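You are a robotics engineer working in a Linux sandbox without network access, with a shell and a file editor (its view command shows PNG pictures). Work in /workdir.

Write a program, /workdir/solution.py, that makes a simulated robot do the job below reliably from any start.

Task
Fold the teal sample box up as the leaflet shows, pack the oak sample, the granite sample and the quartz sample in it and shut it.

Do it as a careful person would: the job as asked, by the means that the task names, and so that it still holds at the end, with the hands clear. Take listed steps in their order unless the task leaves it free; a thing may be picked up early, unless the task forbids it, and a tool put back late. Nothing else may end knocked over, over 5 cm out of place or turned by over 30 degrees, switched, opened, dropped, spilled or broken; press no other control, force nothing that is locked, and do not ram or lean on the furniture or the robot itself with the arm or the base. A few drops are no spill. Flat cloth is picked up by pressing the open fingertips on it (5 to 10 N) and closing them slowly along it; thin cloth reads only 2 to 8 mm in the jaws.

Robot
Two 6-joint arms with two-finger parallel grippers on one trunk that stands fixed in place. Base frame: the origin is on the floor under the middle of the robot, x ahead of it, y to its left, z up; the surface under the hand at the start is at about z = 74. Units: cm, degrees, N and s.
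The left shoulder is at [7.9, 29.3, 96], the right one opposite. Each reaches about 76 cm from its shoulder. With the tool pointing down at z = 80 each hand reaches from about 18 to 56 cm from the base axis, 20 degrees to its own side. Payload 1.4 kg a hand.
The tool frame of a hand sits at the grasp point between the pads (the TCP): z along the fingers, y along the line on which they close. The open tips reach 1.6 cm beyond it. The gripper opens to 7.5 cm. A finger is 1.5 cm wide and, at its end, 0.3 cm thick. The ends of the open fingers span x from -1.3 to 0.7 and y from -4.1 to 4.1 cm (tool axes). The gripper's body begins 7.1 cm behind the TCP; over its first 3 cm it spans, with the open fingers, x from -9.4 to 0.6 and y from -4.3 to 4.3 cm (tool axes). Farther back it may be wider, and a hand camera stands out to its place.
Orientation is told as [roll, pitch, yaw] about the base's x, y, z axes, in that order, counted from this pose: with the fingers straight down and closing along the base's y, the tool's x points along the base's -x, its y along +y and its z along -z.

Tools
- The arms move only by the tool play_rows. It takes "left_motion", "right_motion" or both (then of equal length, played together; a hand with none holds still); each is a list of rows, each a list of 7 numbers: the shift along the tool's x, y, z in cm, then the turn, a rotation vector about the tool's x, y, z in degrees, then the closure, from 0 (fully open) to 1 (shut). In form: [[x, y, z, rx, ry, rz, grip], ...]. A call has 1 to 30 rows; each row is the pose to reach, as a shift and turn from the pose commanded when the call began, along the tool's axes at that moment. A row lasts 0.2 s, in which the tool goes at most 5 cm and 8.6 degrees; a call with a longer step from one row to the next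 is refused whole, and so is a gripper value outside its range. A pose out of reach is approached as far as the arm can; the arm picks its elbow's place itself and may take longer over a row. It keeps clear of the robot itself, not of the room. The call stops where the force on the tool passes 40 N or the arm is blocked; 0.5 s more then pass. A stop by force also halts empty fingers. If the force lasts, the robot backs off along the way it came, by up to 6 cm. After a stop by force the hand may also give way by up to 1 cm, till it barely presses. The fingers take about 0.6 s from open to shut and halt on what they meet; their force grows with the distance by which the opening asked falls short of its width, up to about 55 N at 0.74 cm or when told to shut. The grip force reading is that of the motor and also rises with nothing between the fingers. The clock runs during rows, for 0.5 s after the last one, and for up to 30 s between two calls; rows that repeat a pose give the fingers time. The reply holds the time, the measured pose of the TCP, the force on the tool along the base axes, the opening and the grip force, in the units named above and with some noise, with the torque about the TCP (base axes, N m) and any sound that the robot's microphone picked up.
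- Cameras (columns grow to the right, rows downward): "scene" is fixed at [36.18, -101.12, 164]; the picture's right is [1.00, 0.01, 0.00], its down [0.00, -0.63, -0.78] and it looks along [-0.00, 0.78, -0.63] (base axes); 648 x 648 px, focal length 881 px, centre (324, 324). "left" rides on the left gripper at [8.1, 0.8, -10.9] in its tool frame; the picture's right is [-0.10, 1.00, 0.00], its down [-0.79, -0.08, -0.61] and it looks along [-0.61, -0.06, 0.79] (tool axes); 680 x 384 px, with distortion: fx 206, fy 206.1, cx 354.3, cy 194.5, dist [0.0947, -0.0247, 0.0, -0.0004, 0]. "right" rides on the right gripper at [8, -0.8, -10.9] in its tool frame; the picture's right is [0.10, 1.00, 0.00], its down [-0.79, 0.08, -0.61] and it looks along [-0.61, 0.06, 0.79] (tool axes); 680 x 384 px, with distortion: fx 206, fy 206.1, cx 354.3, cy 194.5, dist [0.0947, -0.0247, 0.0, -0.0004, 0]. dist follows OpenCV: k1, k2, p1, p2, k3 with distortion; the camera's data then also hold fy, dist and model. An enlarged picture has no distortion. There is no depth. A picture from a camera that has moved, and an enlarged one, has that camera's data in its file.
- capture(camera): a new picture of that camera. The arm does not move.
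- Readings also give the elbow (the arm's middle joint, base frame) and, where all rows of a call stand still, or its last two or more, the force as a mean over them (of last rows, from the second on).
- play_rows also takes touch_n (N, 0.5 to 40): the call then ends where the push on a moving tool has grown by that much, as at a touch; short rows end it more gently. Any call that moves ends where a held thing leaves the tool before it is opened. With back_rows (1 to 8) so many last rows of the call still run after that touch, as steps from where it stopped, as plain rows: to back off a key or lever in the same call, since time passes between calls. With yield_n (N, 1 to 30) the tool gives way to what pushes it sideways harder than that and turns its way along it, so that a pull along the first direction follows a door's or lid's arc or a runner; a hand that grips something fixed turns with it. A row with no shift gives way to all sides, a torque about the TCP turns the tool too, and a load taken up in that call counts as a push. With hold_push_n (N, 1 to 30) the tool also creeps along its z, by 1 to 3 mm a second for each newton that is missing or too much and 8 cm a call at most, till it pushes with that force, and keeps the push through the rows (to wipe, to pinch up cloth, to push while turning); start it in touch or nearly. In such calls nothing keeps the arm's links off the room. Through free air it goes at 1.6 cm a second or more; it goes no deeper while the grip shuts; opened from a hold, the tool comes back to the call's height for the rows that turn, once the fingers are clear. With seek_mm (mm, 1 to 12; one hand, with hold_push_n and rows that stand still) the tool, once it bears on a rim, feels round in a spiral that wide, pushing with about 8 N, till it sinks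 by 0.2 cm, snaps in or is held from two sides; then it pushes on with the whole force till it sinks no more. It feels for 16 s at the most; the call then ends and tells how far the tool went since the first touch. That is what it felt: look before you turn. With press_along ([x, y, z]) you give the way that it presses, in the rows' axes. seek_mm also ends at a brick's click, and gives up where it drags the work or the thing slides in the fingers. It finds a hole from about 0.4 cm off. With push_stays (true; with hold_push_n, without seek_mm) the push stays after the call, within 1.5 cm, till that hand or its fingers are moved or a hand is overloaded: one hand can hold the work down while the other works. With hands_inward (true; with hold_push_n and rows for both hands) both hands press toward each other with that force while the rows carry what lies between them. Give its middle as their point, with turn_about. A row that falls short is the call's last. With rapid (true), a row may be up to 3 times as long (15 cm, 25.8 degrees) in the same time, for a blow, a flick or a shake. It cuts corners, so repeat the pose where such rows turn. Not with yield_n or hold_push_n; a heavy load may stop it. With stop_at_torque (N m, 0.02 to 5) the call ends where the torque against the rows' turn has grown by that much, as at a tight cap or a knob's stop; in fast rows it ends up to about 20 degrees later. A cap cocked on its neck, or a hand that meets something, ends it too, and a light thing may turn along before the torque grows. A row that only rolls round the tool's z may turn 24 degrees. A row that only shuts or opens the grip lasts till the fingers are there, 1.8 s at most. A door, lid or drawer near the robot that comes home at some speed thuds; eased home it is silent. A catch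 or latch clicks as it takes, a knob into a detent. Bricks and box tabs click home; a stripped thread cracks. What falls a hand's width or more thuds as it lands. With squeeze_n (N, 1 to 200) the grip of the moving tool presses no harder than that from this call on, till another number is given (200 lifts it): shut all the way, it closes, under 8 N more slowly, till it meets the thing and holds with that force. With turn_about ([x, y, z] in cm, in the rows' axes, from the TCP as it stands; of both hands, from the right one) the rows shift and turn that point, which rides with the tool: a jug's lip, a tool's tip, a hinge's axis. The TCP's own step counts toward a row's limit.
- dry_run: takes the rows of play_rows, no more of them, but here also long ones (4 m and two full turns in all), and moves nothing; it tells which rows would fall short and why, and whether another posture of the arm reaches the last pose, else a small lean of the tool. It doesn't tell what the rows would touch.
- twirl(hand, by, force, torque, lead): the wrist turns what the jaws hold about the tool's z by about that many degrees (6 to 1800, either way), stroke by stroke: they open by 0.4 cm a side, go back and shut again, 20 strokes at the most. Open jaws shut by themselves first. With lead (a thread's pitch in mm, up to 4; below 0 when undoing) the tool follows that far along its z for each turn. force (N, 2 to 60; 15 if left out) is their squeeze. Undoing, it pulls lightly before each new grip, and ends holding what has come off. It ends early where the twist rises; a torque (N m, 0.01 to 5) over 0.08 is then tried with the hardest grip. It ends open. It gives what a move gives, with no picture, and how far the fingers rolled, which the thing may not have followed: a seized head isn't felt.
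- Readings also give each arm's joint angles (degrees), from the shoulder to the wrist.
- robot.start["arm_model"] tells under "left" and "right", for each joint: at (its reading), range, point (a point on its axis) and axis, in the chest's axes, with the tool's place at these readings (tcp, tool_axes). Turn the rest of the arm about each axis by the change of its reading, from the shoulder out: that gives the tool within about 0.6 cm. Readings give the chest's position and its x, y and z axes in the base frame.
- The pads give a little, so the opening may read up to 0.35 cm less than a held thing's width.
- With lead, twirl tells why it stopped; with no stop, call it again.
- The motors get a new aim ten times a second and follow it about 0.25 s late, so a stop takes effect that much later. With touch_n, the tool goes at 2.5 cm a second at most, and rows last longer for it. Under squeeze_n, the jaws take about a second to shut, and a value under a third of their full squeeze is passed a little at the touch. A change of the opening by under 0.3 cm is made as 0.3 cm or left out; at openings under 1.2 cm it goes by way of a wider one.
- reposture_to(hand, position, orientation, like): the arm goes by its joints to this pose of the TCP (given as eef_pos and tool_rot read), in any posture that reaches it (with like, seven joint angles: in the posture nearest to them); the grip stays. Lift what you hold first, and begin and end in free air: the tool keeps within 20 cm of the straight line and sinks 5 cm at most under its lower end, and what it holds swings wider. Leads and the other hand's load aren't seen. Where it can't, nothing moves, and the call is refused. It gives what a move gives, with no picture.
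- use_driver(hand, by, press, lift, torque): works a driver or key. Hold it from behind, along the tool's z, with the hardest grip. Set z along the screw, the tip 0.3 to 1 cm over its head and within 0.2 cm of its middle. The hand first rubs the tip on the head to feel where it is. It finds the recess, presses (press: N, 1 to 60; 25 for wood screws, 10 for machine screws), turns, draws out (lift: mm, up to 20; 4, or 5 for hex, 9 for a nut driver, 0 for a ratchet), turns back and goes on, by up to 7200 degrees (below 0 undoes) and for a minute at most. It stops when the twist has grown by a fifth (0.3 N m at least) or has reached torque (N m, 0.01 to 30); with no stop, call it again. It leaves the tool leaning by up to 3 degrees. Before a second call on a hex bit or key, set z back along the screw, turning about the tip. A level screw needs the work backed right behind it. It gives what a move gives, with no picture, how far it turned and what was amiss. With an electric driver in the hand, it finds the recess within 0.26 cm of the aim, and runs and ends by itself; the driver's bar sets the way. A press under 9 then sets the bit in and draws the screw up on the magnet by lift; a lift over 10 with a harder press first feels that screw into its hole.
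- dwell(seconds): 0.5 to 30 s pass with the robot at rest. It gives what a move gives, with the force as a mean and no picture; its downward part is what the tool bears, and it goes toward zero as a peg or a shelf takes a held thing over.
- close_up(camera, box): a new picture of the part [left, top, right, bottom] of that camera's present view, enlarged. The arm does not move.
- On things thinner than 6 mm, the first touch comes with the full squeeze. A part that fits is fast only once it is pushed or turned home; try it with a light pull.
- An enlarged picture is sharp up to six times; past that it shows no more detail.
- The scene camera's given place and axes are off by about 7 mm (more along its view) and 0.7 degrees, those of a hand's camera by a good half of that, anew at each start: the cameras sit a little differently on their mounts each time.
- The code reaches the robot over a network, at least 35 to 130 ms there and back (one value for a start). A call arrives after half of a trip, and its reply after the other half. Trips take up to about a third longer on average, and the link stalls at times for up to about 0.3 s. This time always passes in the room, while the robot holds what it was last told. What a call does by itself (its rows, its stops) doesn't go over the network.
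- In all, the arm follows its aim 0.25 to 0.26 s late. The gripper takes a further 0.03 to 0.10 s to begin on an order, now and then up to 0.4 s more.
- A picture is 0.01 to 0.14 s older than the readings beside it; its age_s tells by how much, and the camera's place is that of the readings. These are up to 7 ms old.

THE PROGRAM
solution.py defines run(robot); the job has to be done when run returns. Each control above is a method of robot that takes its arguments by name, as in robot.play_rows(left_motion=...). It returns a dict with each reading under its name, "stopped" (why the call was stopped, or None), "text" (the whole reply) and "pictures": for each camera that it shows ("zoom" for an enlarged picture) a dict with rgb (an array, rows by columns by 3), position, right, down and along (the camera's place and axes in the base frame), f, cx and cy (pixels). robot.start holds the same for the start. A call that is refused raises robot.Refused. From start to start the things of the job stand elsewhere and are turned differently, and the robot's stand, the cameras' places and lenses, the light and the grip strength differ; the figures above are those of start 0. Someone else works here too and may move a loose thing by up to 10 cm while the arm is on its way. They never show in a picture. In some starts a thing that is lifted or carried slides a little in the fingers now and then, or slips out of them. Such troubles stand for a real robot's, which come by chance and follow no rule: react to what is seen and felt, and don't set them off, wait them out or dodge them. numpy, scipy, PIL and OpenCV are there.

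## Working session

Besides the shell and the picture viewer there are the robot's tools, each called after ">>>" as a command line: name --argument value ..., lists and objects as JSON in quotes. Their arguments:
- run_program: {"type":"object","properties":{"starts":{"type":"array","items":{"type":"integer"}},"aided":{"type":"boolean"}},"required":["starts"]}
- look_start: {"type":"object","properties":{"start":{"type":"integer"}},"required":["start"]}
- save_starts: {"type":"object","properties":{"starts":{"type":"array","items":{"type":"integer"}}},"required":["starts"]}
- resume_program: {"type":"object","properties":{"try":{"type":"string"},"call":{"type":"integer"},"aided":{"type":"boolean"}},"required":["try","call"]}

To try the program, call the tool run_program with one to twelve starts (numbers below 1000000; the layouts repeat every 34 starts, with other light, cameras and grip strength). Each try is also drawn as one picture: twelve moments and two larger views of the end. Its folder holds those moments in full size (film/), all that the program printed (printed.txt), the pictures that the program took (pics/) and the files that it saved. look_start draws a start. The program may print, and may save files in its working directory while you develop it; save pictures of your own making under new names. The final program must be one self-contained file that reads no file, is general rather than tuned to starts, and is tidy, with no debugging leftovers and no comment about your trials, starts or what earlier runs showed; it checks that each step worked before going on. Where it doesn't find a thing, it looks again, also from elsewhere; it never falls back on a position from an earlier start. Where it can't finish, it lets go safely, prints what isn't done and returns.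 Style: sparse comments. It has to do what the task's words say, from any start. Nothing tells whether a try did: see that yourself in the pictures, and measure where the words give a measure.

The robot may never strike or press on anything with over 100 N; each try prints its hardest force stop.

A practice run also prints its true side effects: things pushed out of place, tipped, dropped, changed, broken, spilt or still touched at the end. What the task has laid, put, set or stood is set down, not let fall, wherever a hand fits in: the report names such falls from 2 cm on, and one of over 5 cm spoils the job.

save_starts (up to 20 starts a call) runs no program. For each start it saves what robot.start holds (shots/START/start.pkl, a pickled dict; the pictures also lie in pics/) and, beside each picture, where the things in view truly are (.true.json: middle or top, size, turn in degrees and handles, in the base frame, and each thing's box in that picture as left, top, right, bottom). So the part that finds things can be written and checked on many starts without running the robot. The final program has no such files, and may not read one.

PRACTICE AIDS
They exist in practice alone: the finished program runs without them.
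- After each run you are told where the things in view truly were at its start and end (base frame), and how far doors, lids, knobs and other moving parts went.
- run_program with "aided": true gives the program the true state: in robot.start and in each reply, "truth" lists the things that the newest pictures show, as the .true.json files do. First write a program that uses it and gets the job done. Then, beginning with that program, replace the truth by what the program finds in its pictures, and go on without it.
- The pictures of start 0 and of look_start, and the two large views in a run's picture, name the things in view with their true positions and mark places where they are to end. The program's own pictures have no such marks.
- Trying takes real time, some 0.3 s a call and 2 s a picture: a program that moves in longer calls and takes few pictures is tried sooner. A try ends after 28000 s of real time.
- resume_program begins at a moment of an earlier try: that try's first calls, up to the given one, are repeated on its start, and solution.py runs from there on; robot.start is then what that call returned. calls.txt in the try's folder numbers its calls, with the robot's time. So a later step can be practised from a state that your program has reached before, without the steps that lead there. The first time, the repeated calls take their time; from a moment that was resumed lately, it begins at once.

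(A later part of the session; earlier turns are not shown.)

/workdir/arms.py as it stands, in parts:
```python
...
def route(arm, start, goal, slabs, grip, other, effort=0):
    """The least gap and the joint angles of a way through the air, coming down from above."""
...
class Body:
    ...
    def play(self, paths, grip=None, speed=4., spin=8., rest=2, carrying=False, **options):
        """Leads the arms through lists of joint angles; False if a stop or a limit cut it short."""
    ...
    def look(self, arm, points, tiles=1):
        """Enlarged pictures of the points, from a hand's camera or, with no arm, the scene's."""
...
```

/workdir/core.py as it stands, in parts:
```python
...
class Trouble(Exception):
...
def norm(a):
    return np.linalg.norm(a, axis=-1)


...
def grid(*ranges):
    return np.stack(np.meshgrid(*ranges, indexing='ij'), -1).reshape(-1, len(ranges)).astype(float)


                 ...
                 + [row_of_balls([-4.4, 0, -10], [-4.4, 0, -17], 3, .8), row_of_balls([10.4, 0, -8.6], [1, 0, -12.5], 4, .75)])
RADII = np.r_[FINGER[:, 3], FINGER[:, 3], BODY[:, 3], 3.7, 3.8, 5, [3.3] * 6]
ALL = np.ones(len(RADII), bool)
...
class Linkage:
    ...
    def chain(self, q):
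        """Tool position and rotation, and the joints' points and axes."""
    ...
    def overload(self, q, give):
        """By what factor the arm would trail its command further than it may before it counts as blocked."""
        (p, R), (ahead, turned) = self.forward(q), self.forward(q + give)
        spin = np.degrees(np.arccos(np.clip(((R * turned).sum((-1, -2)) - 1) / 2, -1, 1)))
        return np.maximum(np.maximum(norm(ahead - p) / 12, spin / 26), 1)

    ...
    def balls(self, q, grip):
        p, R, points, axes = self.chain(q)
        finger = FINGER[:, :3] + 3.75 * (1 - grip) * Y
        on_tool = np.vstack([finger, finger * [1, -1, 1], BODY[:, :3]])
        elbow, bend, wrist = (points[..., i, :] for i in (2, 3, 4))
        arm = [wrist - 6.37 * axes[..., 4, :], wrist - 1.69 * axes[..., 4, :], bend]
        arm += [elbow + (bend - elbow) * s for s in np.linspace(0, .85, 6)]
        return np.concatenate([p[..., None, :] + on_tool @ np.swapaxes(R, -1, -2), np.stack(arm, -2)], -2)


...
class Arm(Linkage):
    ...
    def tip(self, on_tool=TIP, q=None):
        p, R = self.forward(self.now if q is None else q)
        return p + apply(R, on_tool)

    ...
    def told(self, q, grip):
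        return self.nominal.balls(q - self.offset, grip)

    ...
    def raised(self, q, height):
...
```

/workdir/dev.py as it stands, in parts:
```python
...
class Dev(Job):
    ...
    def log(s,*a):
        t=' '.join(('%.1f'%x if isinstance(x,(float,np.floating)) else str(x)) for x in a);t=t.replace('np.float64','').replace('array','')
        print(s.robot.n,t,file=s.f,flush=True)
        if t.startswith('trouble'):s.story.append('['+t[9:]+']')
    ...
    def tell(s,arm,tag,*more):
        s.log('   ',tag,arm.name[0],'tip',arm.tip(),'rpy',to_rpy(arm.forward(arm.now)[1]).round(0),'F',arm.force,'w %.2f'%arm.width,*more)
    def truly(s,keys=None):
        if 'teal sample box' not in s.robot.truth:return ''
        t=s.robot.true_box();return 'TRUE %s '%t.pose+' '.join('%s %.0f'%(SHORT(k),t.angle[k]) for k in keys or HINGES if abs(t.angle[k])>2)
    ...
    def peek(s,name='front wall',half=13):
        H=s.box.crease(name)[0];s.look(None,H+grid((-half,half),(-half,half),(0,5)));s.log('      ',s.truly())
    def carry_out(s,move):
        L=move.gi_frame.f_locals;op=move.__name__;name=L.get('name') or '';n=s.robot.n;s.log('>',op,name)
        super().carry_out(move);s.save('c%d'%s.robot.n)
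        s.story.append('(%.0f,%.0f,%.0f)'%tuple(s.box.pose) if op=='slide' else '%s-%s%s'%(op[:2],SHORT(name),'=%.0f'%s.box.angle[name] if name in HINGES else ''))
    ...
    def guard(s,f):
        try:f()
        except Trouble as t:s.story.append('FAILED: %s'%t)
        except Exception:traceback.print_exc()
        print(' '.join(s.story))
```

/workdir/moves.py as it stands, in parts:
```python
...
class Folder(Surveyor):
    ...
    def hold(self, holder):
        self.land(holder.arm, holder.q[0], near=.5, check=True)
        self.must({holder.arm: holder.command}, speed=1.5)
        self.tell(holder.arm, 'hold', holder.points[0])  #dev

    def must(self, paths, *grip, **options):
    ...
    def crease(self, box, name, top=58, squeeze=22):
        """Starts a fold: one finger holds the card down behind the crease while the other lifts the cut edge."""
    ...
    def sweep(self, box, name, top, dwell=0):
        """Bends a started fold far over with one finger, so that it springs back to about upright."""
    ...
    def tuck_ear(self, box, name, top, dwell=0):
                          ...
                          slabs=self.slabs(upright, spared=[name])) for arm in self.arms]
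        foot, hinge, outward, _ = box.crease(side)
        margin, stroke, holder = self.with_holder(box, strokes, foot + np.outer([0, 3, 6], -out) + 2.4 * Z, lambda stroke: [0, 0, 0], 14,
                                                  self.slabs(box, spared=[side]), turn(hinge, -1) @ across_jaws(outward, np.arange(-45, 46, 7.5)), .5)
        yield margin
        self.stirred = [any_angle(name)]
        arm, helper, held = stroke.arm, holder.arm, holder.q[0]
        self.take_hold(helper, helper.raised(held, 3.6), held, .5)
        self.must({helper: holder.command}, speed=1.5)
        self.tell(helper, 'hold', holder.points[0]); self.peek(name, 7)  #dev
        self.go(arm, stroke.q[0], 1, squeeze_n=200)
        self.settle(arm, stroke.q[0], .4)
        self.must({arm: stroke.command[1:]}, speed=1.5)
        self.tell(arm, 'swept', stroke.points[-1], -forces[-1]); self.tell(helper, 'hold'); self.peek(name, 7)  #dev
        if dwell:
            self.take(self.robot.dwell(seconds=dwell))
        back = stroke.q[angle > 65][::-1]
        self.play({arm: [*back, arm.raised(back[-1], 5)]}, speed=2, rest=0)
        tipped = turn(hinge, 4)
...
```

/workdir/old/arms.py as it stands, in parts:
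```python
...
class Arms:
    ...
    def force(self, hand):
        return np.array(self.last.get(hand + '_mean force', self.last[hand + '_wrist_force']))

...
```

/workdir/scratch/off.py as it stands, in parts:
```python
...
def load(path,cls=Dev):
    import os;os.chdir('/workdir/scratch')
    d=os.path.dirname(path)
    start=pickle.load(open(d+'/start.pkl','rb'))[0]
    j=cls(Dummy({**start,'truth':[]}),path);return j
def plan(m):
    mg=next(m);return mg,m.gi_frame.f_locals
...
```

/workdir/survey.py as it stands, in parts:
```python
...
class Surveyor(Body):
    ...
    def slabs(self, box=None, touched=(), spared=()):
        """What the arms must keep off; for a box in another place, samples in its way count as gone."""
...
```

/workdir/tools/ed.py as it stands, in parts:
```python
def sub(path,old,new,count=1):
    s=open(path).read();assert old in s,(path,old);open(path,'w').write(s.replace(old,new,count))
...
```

```bash
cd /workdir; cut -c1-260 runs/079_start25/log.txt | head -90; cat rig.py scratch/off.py
```

```text
385 CHECKPOINT sides
385 CHECKPOINT ears
385 CHECKPOINT wall
385 raising the wings [('sweep', 'left wing'), ('sweep', 'right wing')] [1.3 1.7]
385 > sweep right wing
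389 confirm 0.80 [-0.3 -0.   0.1]
393   !! ['stopped in row 10 (left hand): the arm was blocked (hand on something outside); the commanded pose is now the measured one'] stopped in row 10 (left hand): the arm was blocked (hand on something outside); the commanded pose is now the measured one [
393 trouble: a move was cut short
404   seen 0.86 [ 43.6  -6.9 179.7] ls 93(0.9) rs 92(0.9) lfe 90(0.5) rfe 91(0.1) lbe 92(0.7) rbe 91(1.0) fw 90(0.8) wt 79(0.8) iw 103(0.1) lw 24(1.0) rw 26(0.9) TRUE [ 43.6  -7.5 180. ] ls 91 rs 91 lfe 90 rfe 90 lbe 91 rbe 91 fw 89 wt 92 iw 88 lw 25 rw 27
404 raising the wings [('sweep', 'left wing'), ('sweep', 'right wing')] [1.3 1.8]
404 > sweep right wing
408 confirm 0.71 [-0.2 -0.1 -0. ]
412   !! ['stopped in row 10 (left hand): the arm was blocked (hand on something outside); the commanded pose is now the measured one'] stopped in row 10 (left hand): the arm was blocked (hand on something outside); the commanded pose is now the measured one [
412 trouble: a move was cut short
423   seen 0.89 [ 43.7  -6.9 179.7] ls 93(0.9) rs 92(1.0) lfe 90(0.5) rfe 91(0.5) lbe 92(0.7) rbe 90(1.0) fw 90(0.9) wt 79(0.7) iw 103(0.1) lw 24(1.0) rw 27(0.9) TRUE [ 43.6  -7.5 180. ] ls 91 rs 92 lfe 90 rfe 90 lbe 91 rbe 90 fw 89 wt 92 iw 88 lw 25 rw 27
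423 raising the wings [('sweep', 'left wing'), ('sweep', 'right wing')] [1.3 1.5]
423 > sweep right wing
427 confirm 0.81 [-0.2 -0.2 -0.1]
431     hold l tip [ 41.6 -16.9  74.1] rpy [  15.  -25. -123.] F [ 0.2 -0.2 17.4] w 0.00 [ 41.6 -17.3  74.2]
434     down r tip [ 29.  -30.   74.1] rpy [  4. -23.  79.] F [ 0.1 -1.2  3.6] w 0.00 [ 28.9 -29.8  74.1]
435     swept r tip [ 35.8 -30.5  74.3] rpy [  6. -22.  79.] F [-2.6 -0.9  3.7] w 0.00 [ 37.  -29.8  75.5] [-1.9  0.  13.7]
445   seen 0.89 [ 42.3  -6.5 184. ] ls 93(1.0) rs 92(0.9) lfe 90(0.5) rfe 91(0.1) lbe 92(0.8) rbe 91(1.0) fw 90(0.9) wt 79(0.7) iw 102(0.1) lw 25(1.0) rw 54(1.0) TRUE [  42.3   -7.2 -176. ] ls 91 rs 92 lfe 90 rfe 90 lbe 91 rbe 91 fw 89 wt 92 iw 88 lw 25 rw 54
445 raising the wings [('sweep', 'left wing'), ('sweep', 'right wing')] [1.1 1. ]
445 > sweep left wing
449 confirm 0.57 [-0.2 -0.1 -0.3]
453     hold l tip [ 37.1 -17.3  74. ] rpy [  13.   -7. -151.] F [-0.5  0.9 17.3] w 0.00 [ 37.  -17.4  74.2]
458     down r tip [ 58.4 -26.5  73.8] rpy [   1.   -8. -100.] F [-1.7 -0.3  1.3] w 0.00 [ 58.4 -26.5  74.1]
459     swept r tip [ 49.5 -27.3  74.4] rpy [  -0.   -9. -100.] F [ 3.2 -0.1 11.1] w 0.00 [ 50.2 -27.   75.5] [ 1.9  0.2 13.7]
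469   seen 0.87 [ 42.1  -6.1 181.9] ls 94(0.9) rs 92(0.9) lfe 90(0.5) rfe 91(0.1) lbe 91(0.7) rbe 91(1.0) fw 90(0.8) wt 81(0.8) iw 102(0.3) bw -3(1.0) l 4(0.7) lw 96(0.9) rw 54(1.0) TRUE [  42.    -6.6 -178. ] ls 91 rs 92 lfe 90 rfe 90 lbe 91 rbe 91 fw 89 wt 9
469 raising the wings [('sweep', 'right wing')] [0.8]
469 > sweep right wing
472 confirm 0.87 [-0.2  0.1  0.2]
476     hold r tip [ 48.5 -24.9  73.9] rpy [ -8. -13. -89.] F [ 0.  -0.6 17. ] w 0.00 [ 48.7 -24.8  74.1]
477   !! ['left hand out of reach, approached as far as the arm can: row 24 (row 24: the arm would meet the other arm; short by 3.5 cm and 7.0 degrees)'] None [-0.9, 0.8, 0.0] [-0.2, -1.0, 17.4]
477 trouble: the way was blocked
479   !! ['left hand out of reach, approached as far as the arm can: row 1 (row 1: the arm would meet the other arm; short by 1.7 cm and 0.0 degrees)'] None [-1.2, 1.5, -0.1] [-0.6, -0.9, 18.2]
490   seen 0.84 [ 42.1  -6.1 181.9] ls 93(0.9) rs 92(0.9) lfe 91(0.2) rfe 90(0.1) lbe 91(0.7) rbe 91(1.0) fw 89(0.9) wt 81(0.8) iw 101(0.1) bw -3(1.0) l 4(0.6) lw 96(0.9) rw 54(0.9) TRUE [  42.    -6.6 -178. ] ls 91 rs 92 lfe 90 rfe 90 lbe 91 rbe 91 fw 89 wt 9
490 raising the wings [('sweep', 'right wing')] [0.8]
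490 > sweep right wing
493 confirm 0.86 [-0.2  0.1  0.2]
497     hold r tip [ 48.8 -25.   73.8] rpy [ -8.  12. -91.] F [ 0.6  0.5 18.9] w 0.00 [ 48.8 -24.9  74.1]
498   !! ['left hand out of reach, approached as far as the arm can: row 25 (row 25: the arm would meet the other arm; short by 2.3 cm and 5.0 degrees)'] None [-1.7, 2.5, -0.4] [1.2, 1.3, 18.5]
498 trouble: the way was blocked
500   !! ['left hand out of reach, approached as far as the arm can: row 1 (row 1: the arm would meet the other arm; short by 1.5 cm and 0.0 degrees)'] None [-0.7, 0.3, -0.8] [0.6, 1.1, 18.6]
511   seen 0.89 [ 42.1  -6.  182. ] ls 94(0.9) rs 92(0.9) lfe 91(0.5) rfe 90(0.5) lbe 91(0.7) rbe 91(1.0) fw 90(1.0) wt 82(0.7) iw 101(0.1) bw -3(1.0) l 4(0.6) lw 96(0.9) rw 54(0.9) TRUE [  42.    -6.6 -178. ] ls 91 rs 92 lfe 90 rfe 90 lbe 90 rbe 91 fw 89 wt 9
511 raising the wings [('sweep', 'right wing')] [0.8]
511 > sweep right wing
514 confirm 0.82 [-0.2 -0.   0. ]
518     hold r tip [ 44.8 -28.8  73.9] rpy [ 1.  0. 30.] F [ 0.9  0.3 19.1] w 0.00 [ 44.9 -28.9  74.2]
519   !! ['left hand out of reach, approached as far as the arm can: row 24 (row 24: the arm would meet the other arm; short by 3.1 cm and 7.0 degrees)'] None [-1.0, 1.8, 0.2] [0.8, 0.6, 17.6]
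519 trouble: the way was blocked
521   !! ['left hand out of reach, approached as far as the arm can: row 1 (row 1: the arm would meet the other arm; short by 1.7 cm and 0.0 degrees)'] None [-0.8, 1.5, 0.6] [0.8, -0.6, 17.8]
532   seen 0.83 [ 42.1  -6.1 181.8] ls 93(0.9) rs 92(0.9) lfe 91(0.1) rfe 90(0.1) lbe 91(0.7) rbe 91(1.0) fw 89(0.9) wt 82(0.7) iw 101(0.1) bw -3(0.9) l 4(0.7) lw 95(0.9) rw 54(0.9) TRUE [  42.    -6.6 -178. ] ls 91 rs 92 lfe 90 rfe 90 lbe 90 rbe 91 fw 89 wt 9
532 raising the wings [('sweep', 'right wing')] [0.8]
532 > sweep right wing
535 confirm 0.83 [-0.3  0.   0.1]
539     hold r tip [ 44.7 -25.2  73.9] rpy [14. -0.  0.] F [ 0.8  0.5 18.3] w 0.00 [ 44.7 -25.   74.1]
540   !! ['left hand out of reach, approached as far as the arm can: row 24 (row 24: the arm would meet the other arm; short by 1.7 cm and 4.0 degrees)'] None [-2.0, 2.2, 0.3] [0.7, 0.3, 18.7]
540 trouble: the way was blocked
542   !! ['left hand out of reach, approached as far as the arm can: row 1 (row 1: the arm would meet the other arm; short by 1.6 cm and 0.0 degrees)'] None [-1.0, 2.0, -0.2] [0.5, 0.1, 18.7]
553   seen 0.85 [ 42.1  -6.1 181.9] ls 93(1.0) rs 92(1.0) lfe 91(0.1) rfe 90(0.1) lbe 91(0.7) rbe 91(1.0) fw 90(0.9) wt 86(0.8) iw 103(1.0) bw -3(0.9) l 4(0.7) lw 96(0.9) rw 54(0.9) TRUE [  42.    -6.6 -178. ] ls 91 rs 92 lfe 90 rfe 90 lbe 90 rbe 91 fw 89 wt 9
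553 raising the wings [('sweep', 'right wing')] [1.2]
553 > sweep right wing
556 confirm 0.76 [-0.2  0.   0.2]
560     hold l tip [ 40.5 -16.5  73.9] rpy [-26.  14.  27.] F [-1.3  1.2 16.6] w 0.00 [ 40.4 -16.7  74. ]
564     down r tip [ 29.5 -29.5  73.9] rpy [  -0.   -0. -100.] F [-0.4 -0.1  4. ] w 0.00 [ 29.5 -29.5  74. ]
565     swept r tip [ 34.8 -29.9  75.3] rpy [  -2.   -2. -100.] F [-4.5 -1.6 14.8] w 0.00 [ 36.4 -29.3  75.5] [-1.9  0.1 13.7]
575   seen 0.87 [ 41.8  -6.  185.3] ls 93(1.0) rs 92(1.0) lfe 91(0.0) rfe 90(0.1) lbe 92(0.7) rbe 92(1.0) fw 89(0.9) wt 86(0.8) iw 102(0.9) bw -3(1.0) l 4(0.7) lw 95(1.0) rw 57(0.9) TRUE [  41.8   -6.8 -175. ] ls 91 rs 92 lfe 90 rfe 90 lbe 90 rbe 91 fw 89 wt 9
"""dev harness: counts calls, keeps truth, checkpoints"""
import pickle,json,time,numpy as np
from arms import *
from kin import to_rpy
np.set_printoptions(precision=1,suppress=True,linewidth=220)
LONG={'left wing':'left lid wing','right wing':'right lid wing','flap':'lid flap'}
class Tap:
    out=print
    def __init__(s,robot,start=None):
        s.mock=type(robot).__name__=='Mock';s.r=robot;s.start=dict(robot.start);s.n=0;s.shots=[];s.truth={};s.Refused=getattr(robot,'Refused',Exception);s.upd(robot.start)
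        if start is not None:s.resumed=robot.start;s.start=pickle.load(open(f'/workdir/shots/{start}/start.pkl','rb'))
    def upd(s,r):
        for t in r.get('truth',[]) or []: s.truth[t['name'].replace('teal sample box ','')]=t
    def __getattr__(s,f):
        def call(**kw):
            s.n+=1;r=getattr(s.r,f)(**kw);s.upd(r)
            if f not in('close_up','capture'):
                x=[l[:170] for l in r['text'].split('\n') if l.strip() and not l.startswith(('clock','left_','right_','chest','left joints','right joints','truth','stops so','hardest press'))]
                if x: s.out('  !!',x,r['stopped'],r['left_wrist_force'],r['right_wrist_force'])
            return r
        return call
    def true_box(s):
        t=s.truth['teal sample box'];return Box([*t['centre'][:2],t['yaw']],{k:s.truth.get(LONG.get(k,k),{}).get('now',0) for k in HINGES})
def overlay(box,v):
    im=v.rgb.copy();im[v.hidden>0]=im[v.hidden>0]//2+np.uint8([60,0,60]);P,N,g,o,w,due=edges(box,v,.3)
    for p,ok,d in zip(v.pixels(P)[0],w*(abs(o)<.15),due):
        if d>.05:cv2.circle(im,(int(round(p[0]*4)),int(round(p[1]*4))),4,(255,255,0) if ok>.3*d else (255,0,0),-1,cv2.LINE_AA,2)
    return im
def sheet(ims,path,cols=3,w=540):
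    ims=[cv2.resize(i,None,fx=min(w/i.shape[1],w*.57/i.shape[0]),fy=min(w/i.shape[1],w*.57/i.shape[0]),interpolation=cv2.INTER_AREA) for i in ims];h=int(w*.57)+1
    S=np.zeros((h*-(-len(ims)//cols),w*cols,3),np.uint8)
    for k,i in enumerate(ims):S[k//cols*h:,k%cols*w:][:i.shape[0],:i.shape[1]]=i
    cv2.imwrite(path,S[...,::-1])
def load_views(run,arms,who=None):
    """{call: View} of a run folder"""
    import glob
    files=sorted(glob.glob(f'{run}/pics/*_zoom.json'),key=lambda f:int(f.split('/')[-1].split('_')[0]));A={a.name:a for a in arms}
    shots=who or pickle.load(open(f'{run}/shots.pkl','rb'))
    class L(dict):
        def __missing__(s,n):
            i=[x[0] for x in shots].index(n);j=json.load(open(files[i-len(shots)]));j['rgb']=cv2.imread(files[i-len(shots)][:-4]+'png')[...,::-1].copy()
            v=s[n]=View(j,A.get(shots[i][1]));v.width=shots[i][2];return v
    V=L();V.shots=shots;return V
import sys;sys.path.insert(0,'/workdir')
from dev import *
class Dummy:
    def __init__(s,start):s.start=start
def load(path,cls=Dev):
    import os;os.chdir('/workdir/scratch')
    d=os.path.dirname(path)
    start=pickle.load(open(d+'/start.pkl','rb'))[0]
    j=cls(Dummy({**start,'truth':[]}),path);return j
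def plan(m):
    mg=next(m);return mg,m.gi_frame.f_locals
def lag(arm,q,c):
    (p,R),(a,T)=arm.forward(q),arm.forward(c)
    return 'dq %s lag %.1f spin %.0f'%(c-q,norm(a-p),norm(rotvec(R.T@T)))
```

```bash
cd /workdir; cat > scratch/t21.py <<'E'
from off import *
j=load('/workdir/runs/079_start25/c469.pkl')
mg,L=plan(j.sweep(j.box,'right wing',160))
s,h=L['stroke'],L['holder'];print(mg,s.arm.name,s.q[0],h.q[0],h.command[0])
a,o=s.arm,h.arm
g,way=route(a,a.parked,a.raised(s.q[0],1.5),j.slabs(),1,np.r_[h.swept]);print(g)
for q in way:
    A=a.told(q,1)
    for nm,B in (('true',h.swept[0][0]),('told',h.swept[1][0])):
        D=norm(A[:,None]-B)-RADII[:,None]-RADII;i,k=np.unravel_index(D.argmin(),D.shape);print(nm,q,'%.1f'%D.min(),i,k,A[i],B[k])
print(len(RADII),RADII)
print(o.chain(h.command[0])[2])
print(a.chain(way[-1])[2])
E
cd scratch; python t21.py; ls ../runs/079_start25/film
```

```text
0.8299219027670205 left [-71.9  67.6  46.1  42.8  -4.8 109.1] [ 5.9 54.9 62.2 71.8 12.1 96.8] [ 5.9 60.4 64.8 68.  12.6 97.4]
0.9469446451241508
true [ 0.3  5.7 85.9 86.3  0.7  1.8] 46.3 27 31 [ 38.6  26.7 106.6] [ 49.9 -12.4  81.6]
told [ 0.3  5.7 85.9 86.3  0.7  1.8] 48.9 27 37 [ 38.6  26.7 106.6] [ 51.5 -25.   95. ]
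true [-23.8  24.4  72.   74.3  -1.2  37.5] 28.0 21 31 [43.8 10.  99.5] [ 49.9 -12.4  81.6]
told [-23.8  24.4  72.   74.3  -1.2  37.5] 30.6 21 37 [43.8 10.  99.5] [ 51.5 -25.   95. ]
true [-47.8  43.1  58.1  62.4  -3.   73.3] 10.0 35 41 [ 41.   -9.1 105.5] [ 41.3 -26.1 105.6]
told [-47.8  43.1  58.1  62.4  -3.   73.3] 10.4 35 41 [ 41.   -9.1 105.5] [ 41.4 -26.1 101.9]
true [-71.9  61.8  44.3  50.4  -4.8 109.1] 8.0 37 38 [ 21.1 -17.  102.3] [ 29.9 -27.2 111.5]
told [-71.9  61.8  44.3  50.4  -4.8 109.1] 6.5 35 38 [ 23.7 -25.2  97.7] [ 30.8 -27.3 109.1]
true [-71.9  65.8  46.   44.6  -4.8 109.1] 7.8 31 25 [ 38.1 -21.3  86.8] [ 46.8 -23.7  84.7]
told [-71.9  65.8  46.   44.6  -4.8 109.1] 8.8 31 25 [ 38.1 -21.3  86.8] [ 45.2 -24.1  80. ]
44 [0.6 0.6 0.6 0.6 0.6 0.5 0.5 0.5 0.6 0.6 0.6 0.6 0.6 0.6 0.6 0.6 0.5 0.5 0.5 0.6 0.6 0.6 0.7 0.7 0.7 0.7 0.7 0.7 0.8 0.8 0.8 0.8 0.8 0.8 0.8 3.7 3.8 5.  3.3 3.3 3.3 3.3 3.3 3.3]
[[  6.4 -29.6  96.3]
 [  8.4 -29.4  96.3]
 [ 31.3 -27.1 109.3]
 [ 51.8 -25.   94.8]
 [ 50.1 -25.2  87.6]
 [ 50.1 -25.2  87.6]]
[[  5.   30.6  96.5]
 [  5.7  28.7  96.5]
 [ 13.1   5.9 107.3]
 [ 20.4 -16.4  98. ]
 [ 21.3 -19.2  91.2]
 [ 21.3 -19.2  91.2]]
00_379s.png
01_424s.png
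02_447s.png
03_497s.png
04_552s.png
05_582s.png
06_648s.png
07_682s.png
08_760s.png
09_844s.png
10_890s.png
11_944s.png
```

```bash
cd /workdir; cat exp.py tools/ed.py mock.py tools/mockall.sh; sed -n '/^575/,$p' runs/079_start25/log.txt | cut -c1-330 | head -20; grep "^469   seen" runs/079_start25/log.txt | sed 's/.*TRUE//'
```

```text
from dev import *
import moves
class T(Dev):
    def must(j,paths,*grip,**o):
        (arm,p),=list(paths.items())[:1]
        if grip and np.ndim(grip[0]) and len(p)>4:
            j.play({arm:p[:j.skip]},grip[0][:j.skip],**o)
            for i in range(j.skip,len(p)):
                j.play({arm:p[i:i+1]},grip[0][i:i+1],**o)
                H,_,out,_=j.box.crease('front wall');R=arm.forward(arm.now)[1];t=arm.tip(TIP+Y*np.sign(R[:,1]@-out)*arm.width/2)-H
                j.look(None,H+grid((-13,13),(-13,13),(0,5)))
                j.log(i+1,'tip %.1f %.1f F %.1f %.1f w %.1f'%(t@out,t[2],-arm.force@out,-arm.force[2],arm.width),j.truly(['front wall','wall top','inner wall','back wall']))
            return
        super().must(paths,*grip,**o)
    def peek(j,*a,**k):
        H=j.box.crease('front wall')[0];j.look(None,H+grid((-13,13),(-13,13),(0,5)));j.log('      ',j.truly(['front wall','wall top','inner wall']))
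    def survey(j):j.peek()
def go(robot,rising=None,rolling=None,skip=3,ck='069_start25/c215'):
    if rising:moves.RISING[:]=rising
    if rolling:moves.ROLLING[:]=rolling
    j=T(robot,'/workdir/runs/%s.pkl'%ck);j.skip=skip
    def f():
        m=j.roll(j.box);next(m);j.carry_out(m)
    j.guard(f)
def sub(path,old,new,count=1):
    s=open(path).read();assert old in s,(path,old);open(path,'w').write(s.replace(old,new,count))
def between(path,a,b,new):
    s=open(path).read();i=s.index(a);j=s.index(b,i) if b else len(s);open(path,'w').write(s[:i]+new+s[j:])
"""dev: kinematic mock of the whole job.  python mock.py layouts..."""
from rig import *
from job import *
import sys
class Mock:
    def __init__(s,n):
        s.start=pickle.load(open(f'/workdir/shots/{n}/start.pkl','rb'));s.r=dict(s.start);s.r['text']='';s.r['stopped']=None;s.calls=0;s.arm={h:Arm(h,s.start) for h in('left','right')};s.bad=[]
    def play_rows(s,**kw):
        s.calls+=1
        for h,a in s.arm.items():
            m=kw.get(h+'_motion')
            if m:
                p=np.array(s.r[h+'_eef_pos']);R=Rotation.from_euler('xyz',s.r[h+'_tool_rot'],degrees=True).as_matrix()@DOWN;m=np.array(m)
                P,Q=p+m[:,:3]@R.T,R@turn(m[:,3:6]);q=a.inverse(P,Q);g=trunk_gap(a.balls(q,m[-1,6])).min()
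                if a.slack(q).min()<-5 or g<-.3:s.bad.append('%s slack %.0f trunk %.1f'%(h,a.slack(q).min(),g))
                s.r[h+'_eef_pos']=list(P[-1]);s.r[h+'_tool_rot']=list(to_rpy(Q[-1]));s.r[h+'_gripper_width']=7.5*(1-m[-1,6]) or (.9 if kw.get('squeeze_n')==45 else 6.9)
        return dict(s.r)
    def __getattr__(s,n):return lambda **k:dict(s.r)
class MockJob(Job):
    verbose=0;slow=0
    def log(s,*a):
        if s.verbose:print('  %4.0f'%(time.time()-s.t),*a)
        if a[0].startswith(('route','trouble')):s.story.append(a[0]+' '+' '.join(map(str,a[1:])))
    def tell(s,*a):pass
    def peek(s,*a):pass
    def mark(s,*a):pass
    def confirm(s,arm):pass
    def bear(s,*a):pass
    def check_grip(s,a):pass
    def glance(s,a,n,g):return g
    def find_samples(s,n):pass
    def survey(s):s.park();s.stirred=[]
    def carry_out(s,move):
        L=move.gi_frame.f_locals;op=move.__name__;name=L.get('name');top=L.get('top');
        super().carry_out(move);b=s.box
        if op=='crease':b.angle[name]=21
        if op in('sweep','tuck_ear'):
            b.angle[name]=.635*(top-16)+2
            if kind(name)=='side':b.angle.update({e:-35 for e in hanging_on(name)[1:]})
        if op=='square':b.angle[name]=91
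        if op=='tuck_ear' and 'front' in name:b.angle[PANELS[name][0]]=91
        if op=='roll':s.clicked=s.pressed=True;b.angle.update({'front wall':90,'wall top':90,'inner wall':90})
        if op=='latch':s.clicked=s.pressed=True;b.angle.update({'wall top':90,'inner wall':90})
        if op=='lift_lid':b.angle.update({'back wall':8,'lid':5})
        if op=='shut':b.angle.update({'back wall':90,'lid':90})
        s.box=Box(b.pose,b.angle)
        s.story.append({'slide':'(%.0f,%.0f,%.0f)'%tuple(b.pose),'carry':'carry-%s'%name}.get(op,op[:2]+'-'+''.join(w[0] for w in (name or'').split())))
        s.story+=['!'+x for x in s.robot.bad];s.robot.bad.clear()
def play(n,verbose=0):
    W=pickle.load(open('/workdir/scratch/worlds.pkl','rb'))[n];j=MockJob(Mock(n));j.t=time.time();j.verbose=verbose;j.story=[]
    j.box=Box(W['box']);j.leaflet=W['leaflet'];j.edge=W['edge'];j.loose=dict(W['samples'])
    p=grid(np.arange(24,62,3),np.arange(-57,64,3),(0,90));j.places=p[p[:,1]<max(46,W['samples']['oak'][1]+2)]
    j.play({a:[a.parked] for a in j.arms})
    try:j.finish();end='ok'
    except Trouble as t:end='FAILED '+str(t)
    print(n,end,'%.0fs'%(time.time()-j.t),' '.join(j.story),flush=True)
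if __name__=='__main__':
    for n in sys.argv[1:]:
        if n!='v':play(int(n),'v' in sys.argv)
export OMP_NUM_THREADS=1 OPENBLAS_NUM_THREADS=1
cd /workdir; seq 0 33 | xargs -P2 -n1 timeout 200 python mock.py > scratch/mock.txt 2>&1; sort -n scratch/mock.txt
575   seen 0.87 [ 41.8  -6.  185.3] ls 93(1.0) rs 92(1.0) lfe 91(0.0) rfe 90(0.1) lbe 92(0.7) rbe 92(1.0) fw 89(0.9) wt 86(0.8) iw 102(0.9) bw -3(1.0) l 4(0.7) lw 95(1.0) rw 57(0.9) TRUE [  41.8   -6.8 -175. ] ls 91 rs 92 lfe 90 rfe 90 lbe 90 rbe 91 fw 89 wt 92 iw 88 lw 96 rw 57
 [  42.    -6.6 -178. ] ls 91 rs 92 lfe 90 rfe 90 lbe 91 rbe 91 fw 89 wt 92 iw 88 lw 96 rw 54
```

```bash
cd /workdir; cat > /tmp/e.py <<'E'
import sys;sys.path.insert(0,'tools')
from ed import *
sub('core.py',"3.7, 3.8, 5, [3.3] * 6]","3.7, 3.8, 5, [3.3] * 6, [5.5] * 3]")
sub('core.py',"        elbow, bend, wrist = (points[..., i, :] for i in (2, 3, 4))","        root, elbow, bend, wrist = (points[..., i, :] for i in (1, 2, 3, 4))")
sub('core.py',"for s in np.linspace(0, .85, 6)]\n","for s in np.linspace(0, .85, 6)] + [root + (elbow - root) * s for s in (.3, .55, .8)]\n")
sub('core.py',"norm(ahead - p) / 12, spin / 26","norm(ahead - p) / 11, spin / 25")
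sub('moves.py',"""        self.must({holder.arm: holder.command}, speed=1.5)
        self.tell(holder.arm, 'hold', holder.points[0])  #dev
""","""        self.press(holder)

    def press(self, holder):
        arm = holder.arm
        if not any(self.play({arm: holder.q + share * (holder.command - holder.q)}, speed=1.5) for share in (1, .8, .65)):
            raise Trouble('the box cannot be held')
        self.tell(arm, 'hold', holder.points[0])  #dev
""")
sub('moves.py',"""        self.must({helper: holder.command}, speed=1.5)
        self.tell(helper, 'hold', holder.points[0]); self.peek(name, 7)  #dev
""","""        self.press(holder)
""")
E
python /tmp/e.py
cat > exp.py <<'E'
from dev import *
import moves
class T(Dev):
    keys=None;focus=None
    def must(j,paths,*grip,**o):
        (arm,p),=list(paths.items())[:1]
        if len(p)>5 and j.focus and len(paths)==1:
            for i in range(len(p)):
                j.play({arm:p[i:i+1]},*[g[i:i+1] if np.ndim(g) else g for g in grip],**{**o,'rest':1})
                H,_,out,_=j.box.crease(j.focus);t=arm.tip()-H
                j.look(None,H+grid((-11,11),(-11,11),(0,5)))
                j.log(i+1,'tip %.1f %.1f F %.1f %.1f'%(t@out,t[2],-arm.force@out,-arm.force[2]),j.truly(j.keys))
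            return
        super().must(paths,*grip,**o)
E
cat > solution.py <<'E'
from exp import *
def run(robot):
    j=T(robot,'/workdir/runs/078_start25/c385.pkl');j.keys=['right wing','lid','back wall'];j.focus='right wing'
    def f():
        m=j.sweep(j.box,'right wing',160);j.log(next(m));L=m.gi_frame.f_locals;H,_,out,_=j.box.crease(j.focus)
        j.log(L['angle'],(L['stroke'].points-H)@out,(L['stroke'].points-H)[:,2],L['forces']@out,L['forces'][:,2],L['holder'].points)
        j.carry_out(m)
    j.guard(f)
E
```

```text
(no output)
```

>>> resume_program --try "078_start25" --call 385 --aided true

```text
start 25: the program crashed; ended at 639 s after 0 calls; force stops 0; side effects: none; picture: runs/080_start25/film.png
truly, at the start (base frame, cm): teal sample box middle [43.9, -6.8, 74.1], turned 176.0 degrees; oak sample middle [32.9, 24.1, 75.0], turned -172.0 degrees; teal sample box inside top [43.9, -6.9, 74.3], turned 176.0 degrees; granite sample middle [25.8, -47.2, 75.0], turned 180.0 degrees; quartz sample middle [39.5, -45.6, 75.0], turned -164.0 degrees; teal sample box right lid wing middle [31.5, -27.1, 74.1], turned to 0.0 degrees (shut 90.0, open 0.0); teal sample box lid flap middle [42.0, -37.1, 74.1], turned to 0.0 degrees (shut 90.0, open 0.0); teal sample box lid middle [42.6, -27.4, 74.1], turned to 0.0 degrees (shut 90.0, open 0.0); teal sample box right back ear middle [31.2, -16.5, 74.1], turned to 0.0 degrees (shut 90.0, open 0.0); teal sample box back wall middle [43.3, -17.4, 74.1], turned to -0.0 degrees (shut 90.0, open 0.0); teal sample box left lid wing middle [53.6, -28.5, 74.1], turned to 0.0 degrees (shut 90.0, open 0.0); teal sample box right side middle [31.8, -6.0, 74.1], turned to 0.0 degrees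 (shut 90.0, open 0.0); teal sample box inner wall middle [45.0, 9.4, 74.1], turned to 0.0 degrees (shut 90.0, open 0.0); teal sample box right front ear middle [32.6, 4.7, 74.1], turned to -0.0 degrees (shut 90.0, open 0.0); teal sample box wall top middle [44.8, 6.6, 74.1], turned to -0.0 degrees (shut 90.0, open 0.0); teal sample box left back ear middle [55.3, -18.1, 74.1], turned to 0.0 degrees (shut 90.0, open 0.0)
truly, at the end (base frame, cm): teal sample box middle [43.6, -7.5, 74.2], turned 180.0 degrees; oak sample middle [32.9, 24.1, 75.0], turned -172.0 degrees; teal sample box inside top [43.6, -7.7, 74.3], turned 180.0 degrees; granite sample middle [25.8, -47.2, 75.0], turned 180.0 degrees; quartz sample middle [39.5, -45.6, 75.0], turned -164.0 degrees; teal sample box right lid wing middle [32.6, -28.5, 75.0], turned to 26.7 degrees (shut 90.0, open 0.0); teal sample box right back ear middle [36.7, -15.2, 76.5], turned to 90.8 degrees (shut 90.0, open 0.0); teal sample box lid middle [43.5, -28.2, 74.1], turned to 0.0 degrees (shut 90.0, open 0.0); teal sample box lid flap middle [43.4, -37.9, 74.2], turned to 0.1 degrees (shut 90.0, open 0.0); teal sample box back wall middle [43.5, -18.1, 74.2], turned to -0.0 degrees (shut 90.0, open 0.0); teal sample box right side middle [34.0, -7.5, 76.6], turned to 91.2 degrees (shut 90.0, open 0.0); teal sample box left back ear middle [50.4, -15.3, 76.5], turned to 90.7 degrees (shut 90.0, open 0.0); teal sample box left lid wing middle [54.4, -28.6, 74.9], turned to 24.7 degrees (shut 90.0, open 0.0); teal sample box wall top middle [43.6, 0.4, 79.0], turned to 91.6 degrees (shut 90.0, open 0.0); teal sample box left side middle [53.2, -7.5, 76.6], turned to 91.2 degrees (shut 90.0, open 0.0); teal sample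 box front wall middle [43.6, 0.7, 76.6], turned to 89.4 degrees (shut 90.0, open 0.0)
truly, parts that move: teal sample box right lid wing turns from 90 (shut) to 0 (open) degrees: 0 at the start, 0 to 26.7 on the way, 26.7 at the end; teal sample box lid flap turns from 90 (shut) to 0 (open) degrees: 0 at the start, 0 to 0.1 on the way, 0.1 at the end; teal sample box lid turns from 90 (shut) to 0 (open) degrees: 0 at the start, 0 to 0 on the way, 0 at the end; teal sample box right back ear turns from 90 (shut) to 0 (open) degrees: 0 at the start, 0 to 90.8 on the way, 90.8 at the end; teal sample box back wall turns from 90 (shut) to 0 (open) degrees: -0 at the start, -0 to -0 on the way, -0 at the end; teal sample box left lid wing turns from 90 (shut) to 0 (open) degrees: 0 at the start, 0 to 24.7 on the way, 24.7 at the end; teal sample box right side turns from 90 (shut) to 0 (open) degrees: 0 at the start, 0 to 91.2 on the way, 91.2 at the end; teal sample box inner wall turns from 90 (shut) to 0 (open) degrees: 0 at the start, 0 to 0 on the way, 0 at the end
Traceback (most recent call last):
  File "solution.py", line 1, in <module>
    from exp import *
ModuleNotFoundError: No module named 'exp'
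```

```bash
cd /workdir; sed -i "1i import sys;sys.path.insert(0,'/workdir')" solution.py
```

```text
(no output)
```

>>> resume_program --try "078_start25" --call 385 --aided true

```text
start 25: the program ran to its end; ended at 695 s after 46 calls; force stops 0; side effects: none; picture: runs/081_start25/film.png
truly, at the start (base frame, cm): teal sample box middle [43.9, -6.8, 74.1], turned 176.0 degrees; oak sample middle [32.9, 24.1, 75.0], turned -172.0 degrees; teal sample box inside top [43.9, -6.9, 74.3], turned 176.0 degrees; granite sample middle [25.8, -47.2, 75.0], turned 180.0 degrees; quartz sample middle [39.5, -45.6, 75.0], turned -164.0 degrees; teal sample box right lid wing middle [31.5, -27.1, 74.1], turned to 0.0 degrees (shut 90.0, open 0.0); teal sample box lid flap middle [42.0, -37.1, 74.1], turned to 0.0 degrees (shut 90.0, open 0.0); teal sample box lid middle [42.6, -27.4, 74.1], turned to 0.0 degrees (shut 90.0, open 0.0); teal sample box right back ear middle [31.2, -16.5, 74.1], turned to 0.0 degrees (shut 90.0, open 0.0); teal sample box back wall middle [43.3, -17.4, 74.1], turned to -0.0 degrees (shut 90.0, open 0.0); teal sample box left lid wing middle [53.6, -28.5, 74.1], turned to 0.0 degrees (shut 90.0, open 0.0); teal sample box right side middle [31.8, -6.0, 74.1], turned to 0.0 degrees (shut 90.0, open 0.0); teal sample box inner wall middle [45.0, 9.4, 74.1], turned to 0.0 degrees (shut 90.0, open 0.0); teal sample box right front ear middle [32.6, 4.7, 74.1], turned to -0.0 degrees (shut 90.0, open 0.0); teal sample box wall top middle [44.8, 6.6, 74.1], turned to -0.0 degrees (shut 90.0, open 0.0); teal sample box left back ear middle [55.3, -18.1, 74.1], turned to 0.0 degrees (shut 90.0, open 0.0)
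truly, at the end (base frame, cm): teal sample box middle [41.8, -5.8, 74.2], turned -163.0 degrees; oak sample middle [32.9, 24.1, 75.0], turned -172.0 degrees; teal sample box inside top [41.8, -6.0, 74.3], turned -163.0 degrees; granite sample middle [25.8, -47.2, 75.0], turned 180.0 degrees; quartz sample middle [39.5, -45.6, 75.0], turned -164.0 degrees; teal sample box right lid wing middle [37.5, -29.1, 74.9], turned to 22.5 degrees (shut 90.0, open 0.0); teal sample box right back ear middle [37.5, -15.2, 76.5], turned to 91.3 degrees (shut 90.0, open 0.0); teal sample box lid middle [47.8, -25.6, 74.1], turned to 0.0 degrees (shut 90.0, open 0.0); teal sample box right side middle [32.6, -8.6, 76.6], turned to 91.2 degrees (shut 90.0, open 0.0); teal sample box back wall middle [44.9, -16.0, 74.2], turned to -0.0 degrees (shut 90.0, open 0.0); teal sample box lid flap middle [50.6, -34.9, 74.2], turned to 0.1 degrees (shut 90.0, open 0.0); teal sample box left back ear middle [50.6, -11.3, 76.5], turned to 90.5 degrees (shut 90.0, open 0.0); teal sample box wall top middle [39.5, 1.7, 79.0], turned to 91.5 degrees (shut 90.0, open 0.0); teal sample box front wall middle [39.4, 2.0, 76.6], turned to 89.4 degrees (shut 90.0, open 0.0); teal sample box left lid wing middle [58.4, -22.7, 74.9], turned to 24.7 degrees (shut 90.0, open 0.0); teal sample box inner wall middle [39.6, 1.4, 76.6], turned to 87.6 degrees (shut 90.0, open 0.0)
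truly, parts that move: teal sample box right lid wing turns from 90 (shut) to 0 (open) degrees: 0 at the start, 0 to 50.1 on the way, 22.5 at the end; teal sample box lid flap turns from 90 (shut) to 0 (open) degrees: 0 at the start, 0 to 0.1 on the way, 0.1 at the end; teal sample box lid turns from 90 (shut) to 0 (open) degrees: 0 at the start, 0 to 2.8 on the way, 0 at the end; teal sample box right back ear turns from 90 (shut) to 0 (open) degrees: 0 at the start, 0 to 105.3 on the way, 91.3 at the end; teal sample box back wall turns from 90 (shut) to 0 (open) degrees: -0 at the start, -0 to -0 on the way, -0 at the end; teal sample box left lid wing turns from 90 (shut) to 0 (open) degrees: 0 at the start, 0 to 24.7 on the way, 24.7 at the end; teal sample box right side turns from 90 (shut) to 0 (open) degrees: 0 at the start, 0 to 91.2 on the way, 91.2 at the end; teal sample box inner wall turns from 90 (shut) to 0 (open) degrees: 0 at the start, 0 to 87.6 on the way, 87.6 at the end
sw-rw=23
```

```bash
cd /workdir; cut -c1-300 runs/081_start25/log.txt
```

```text
385 1.7
385 [ 26.2  26.2  45.   60.   75.   90.  105.  120.  135.  150.  160. ] [ 5.4  4.1  3.4  2.5  1.5  0.4 -0.2 -0.8 -1.6 -2.4 -2.7] [0.  0.  2.  2.4 2.6 2.5 2.5 2.4 2.3 1.9 1.5] [ 0.   0.  -2.2 -3.3 -3.8 -7.  -7.1 -6.  -4.4 -2.2 -1.9] [  0.    0.    0.4   0.6   0.   -1.2  -4.1  -7.2  -9.  -10.5 -13.7] 
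385 > sweep right wing
389 confirm 0.79 [-0.2 -0.   0.1]
393   !! ['stopped in row 9 (left hand): the arm was blocked (hand on something outside); the commanded pose is now the measured one'] stopped in row 9 (left hand): the arm was blocked (hand on something outside); the commanded pose is now the measured one [0.9, -0.2, -0.2] [0.1, 0.2, -0.4]
394   !! ['stopped in row 9 (left hand): the arm was blocked (hand on something outside); the commanded pose is now the measured one'] stopped in row 9 (left hand): the arm was blocked (hand on something outside); the commanded pose is now the measured one [0.3, 0.1, -1.2] [0.1, 0.2, 0.2]
395     hold l tip [ 41.8 -17.4  74.1] rpy [  27.  -14. -154.] F [ 1.9 -1.6  7.6] w 0.00 [ 41.6 -17.4  74.2]
399     down r tip [ 28.9 -30.   74.1] rpy [  4. -23.  80.] F [-1.2 -1.7  8.6] w 0.00 [ 28.8 -29.9  74.1]
401 1 tip 5.3 0.1 F -2.3 -3.3 TRUE [ 43.6  -7.6 180. ] rw 27
403 2 tip 3.6 1.3 F -1.4 1.6 TRUE [  43.6   -7.6 -180. ] rw 37
405 3 tip 2.4 1.9 F -2.3 1.2 TRUE [  43.4   -7.4 -177. ] rw 43
407 4 tip 0.8 2.4 F -3.1 2.0 TRUE [  43.2   -7.1 -174. ] rw 48 l 3
409 5 tip -2.9 2.8 F -4.1 -0.4 TRUE [  42.4   -6.5 -164. ] rw 50 l 3
411 6 tip -3.3 2.5 F -4.0 -0.0 TRUE [  42.3   -6.4 -162. ] rw 49
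413 7 tip -3.0 1.9 F -5.6 -0.5 TRUE [  42.2   -6.3 -162. ] rw 40
415 8 tip -2.6 1.4 F -3.8 -1.7 TRUE [  42.2   -6.3 -162. ] rw 32
417 9 tip -2.3 0.6 F -3.7 -1.6 TRUE [  42.2   -6.3 -162. ] rw 20
419 10 tip -2.0 -0.1 F -2.7 -5.6 TRUE [  42.2   -6.3 -162. ] rw 10
419     swept r tip [ 36.3 -31.8  74. ] rpy [  4. -19.  79.] F [-2.7 -2.5  5.6] w 0.00 [ 37.  -29.9  75.6] [-1.9  0.1 13.7]
431   seen 0.87 [ 41.8  -5.  197. ] ls 92(1.0) rs 93(1.0) lfe 90(0.0) rfe 91(0.5) lbe 92(0.8) rbe 91(1.0) fw 90(0.9) wt 79(0.8) iw 105(0.1) lw 23(0.9) rw 23(1.0) TRUE [  41.8   -5.8 -163. ] ls 91 rs 91 lfe 90 rfe 90 lbe 90 rbe 91 fw 89 wt 92 iw 88 lw 25 rw 22
```

```bash
cd /workdir; ls runs/081_start25 | head -30; sed -n '388,397p' runs/081_start25/calls.txt | cut -c1-400; grep -h "blocked" runs/*/log.txt runs/*/printed.txt | cut -c1-330 | sed 's/the commanded pose is now the measured one//g' | sort | uniq | head -40
```

```text
c431.pkl
calls.txt
film
film.png
log.txt
pics
printed.txt
shots.pkl
solution.py
start.pkl
388 647.1 s close_up
389 647.2 s close_up
390 648.4 s play_rows
391 649.6 s play_rows
392 650.7 s play_rows
393 653.6 s play_rows
394 656.4 s play_rows
395 658.6 s play_rows
396 664.2 s play_rows
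397 665.5 s play_rows
  !! 130 ['left hand out of reach, approached as far as the arm can: row 5 (row 5: the arm would meet the other arm; short by 0.8 cm and 0.0 degrees)', 'right hand out of reach, approached as far as the arm can: row 5 (row 5: the arm would meet the other arm; short by 0.8 cm and 0.0 degrees)', 'stopped in row 5 (left hand): the 
  !! 154 ['stopped in row 5 (left hand): the arm was blocked (hand on something outside); ']
  !! 156 ['stopped in row 19 (left hand): the arm was blocked (hand on something outside); ']
  !! 28 ['stops so far: 1', 'stopped in row 4 (left hand): the arm was blocked (hand on something outside); ']
  !! 288 ['stopped in row 5 (left hand): the arm was blocked (hand on something outside); '] stopped in row 5 (left hand): the arm was blocked (hand on something outside);  [0.9, 0.4, 0.0] [0.8, -0.6, 0.2]
102   !! ['stopped in row 6 (right hand): the arm was blocked (hand on something outside); '] stopped in row 6 (right hand): the arm was blocked (hand on something outside);  [-0.1, 0.0, -0.3] [-1.1, -1.4, 2.8]
107   !! ['stopped in row 30 (left hand): the arm was blocked (hand on something outside); '] stopped in row 30 (left hand): the arm was blocked (hand on something outside);  [-0.7, 1.2, 2.5] [1.2, -0.3, -0.5]
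111   !! ['stopped in row 6 (right hand): the arm was blocked (hand on something outside); '] stopped in row 6 (right hand): the arm was blocked (hand on something outside);  [-0.4, -0.7, 0.9] [0.5, -0.4, 0.4]
140 trouble: the way was blocked
152 trouble: the way was blocked
164 trouble: the way was blocked
176 trouble: the way was blocked
188 trouble: the way was blocked
200 trouble: the way was blocked
204   !! ['stopped in row 13 (right hand): the arm was blocked (hand on something outside); '] stopped in row 13 (right hand): the arm was blocked (hand on something outside);  [-0.3, -0.3, -1.1] [0.3, 0.2, 2.9]
212 trouble: the way was blocked
230   !! ['stopped in row 3 (right hand): the arm was blocked (hand on something outside); '] stopped in row 3 (right hand): the arm was blocked (hand on something outside);  [-1.0, 0.4, -0.3] [0.6, 0.0, 4.8]
257   !! ['stopped in row 3 (right hand): the arm was blocked (hand on something outside); '] stopped in row 3 (right hand): the arm was blocked (hand on something outside);  [0.0, 0.2, 1.6] [0.6, 1.0, 4.4]
275   !! ['stopped in row 3 (left hand): the arm was blocked (hand on something outside); '] stopped in row 3 (left hand): the arm was blocked (hand on something outside);  [0.9, 0.1, 1.6] [0.6, 0.0, 0.1]
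28 l [47.5  28.74 77.82] [ 34. -27. -92.] err [0. 0. 0.] [0. 0. 0.] F [1.99, -0.13, 20.47] w 7.5 stopped in row 4 (left hand): the arm was blocked (hand on something outside); 
294   !! ['stopped in row 6 (right hand): the arm was blocked (hand on the other arm); '] stopped in row 6 (right hand): the arm was blocked (hand on the other arm);  [-1.1, 1.7, -0.8] [1.5, -2.1, 3.8]
301   !! ['stopped in row 9 (left hand): the arm was blocked; '] stopped in row 9 (left hand): the arm was blocked;  [0.7, -0.4, -0.6] [-0.4, 0.2, 0.0]
352   !! ['stopped in row 6 (right hand): the arm was blocked (hand on something outside); '] stopped in row 6 (right hand): the arm was blocked (hand on something outside);  [-0.2, 1.3, -1.3] [0.2, 0.0, 0.8]
393   !! ['stopped in row 10 (left hand): the arm was blocked (hand on something outside); '] stopped in row 10 (left hand): the arm was blocked (hand on something outside);  [1.0, -0.4, -0.3] [0.1, 0.1, -0.5]
393   !! ['stopped in row 9 (left hand): the arm was blocked (hand on something outside); '] stopped in row 9 (left hand): the arm was blocked (hand on something outside);  [0.9, -0.2, -0.2] [0.1, 0.2, -0.4]
394   !! ['stopped in row 11 (left hand): the arm was blocked (hand on something outside); '] stopped in row 11 (left hand): the arm was blocked (hand on something outside);  [1.1, -1.0, 0.0] [0.1, 0.1, -0.3]
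394   !! ['stopped in row 9 (left hand): the arm was blocked (hand on something outside); '] stopped in row 9 (left hand): the arm was blocked (hand on something outside);  [0.3, 0.1, -1.2] [0.1, 0.2, 0.2]
412   !! ['stopped in row 10 (left hand): the arm was blocked (hand on something outside); '] stopped in row 10 (left hand): the arm was blocked (hand on something outside);  [0.3, -0.5, 0.4] [0.7, -0.4, -0.5]
413   !! ['stopped in row 11 (left hand): the arm was blocked (hand on something outside); '] stopped in row 11 (left hand): the arm was blocked (hand on something outside);  [0.2, -1.3, -0.6] [0.5, 0.2, -0.4]
432   !! ['stopped in row 11 (left hand): the arm was blocked (hand on something outside); '] stopped in row 11 (left hand): the arm was blocked (hand on something outside);  [-0.4, 0.5, 0.3] [0.0, 0.7, -0.2]
451   !! ['stopped in row 11 (left hand): the arm was blocked (hand on something outside); '] stopped in row 11 (left hand): the arm was blocked (hand on something outside);  [-0.1, -0.6, 0.3] [0.5, -0.4, 0.5]
470   !! ['stopped in row 11 (left hand): the arm was blocked (hand on something outside); '] stopped in row 11 (left hand): the arm was blocked (hand on something outside);  [0.0, -0.3, 0.3] [0.0, -0.5, 0.0]
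477 trouble: the way was blocked
489   !! ['stopped in row 11 (left hand): the arm was blocked (hand on something outside); '] stopped in row 11 (left hand): the arm was blocked (hand on something outside);  [1.1, -0.1, -0.7] [0.2, 0.6, -0.2]
498 trouble: the way was blocked
507   !! ['stopped in row 11 (left hand): the arm was blocked (hand on something outside); '] stopped in row 11 (left hand): the arm was blocked (hand on something outside);  [1.1, -0.8, 0.7] [0.3, -0.6, -0.3]
519 trouble: the way was blocked
525   !! ['stopped in row 11 (left hand): the arm was blocked (hand on something outside); '] stopped in row 11 (left hand): the arm was blocked (hand on something outside);  [0.5, -0.5, 0.2] [0.2, 0.0, -0.9]
540 trouble: the way was blocked
543   !! ['stopped in row 11 (left hand): the arm was blocked (hand on something outside); '] stopped in row 11 (left hand): the arm was blocked (hand on something outside);  [1.5, -0.5, 0.4] [0.5, 0.6, 0.7]
```

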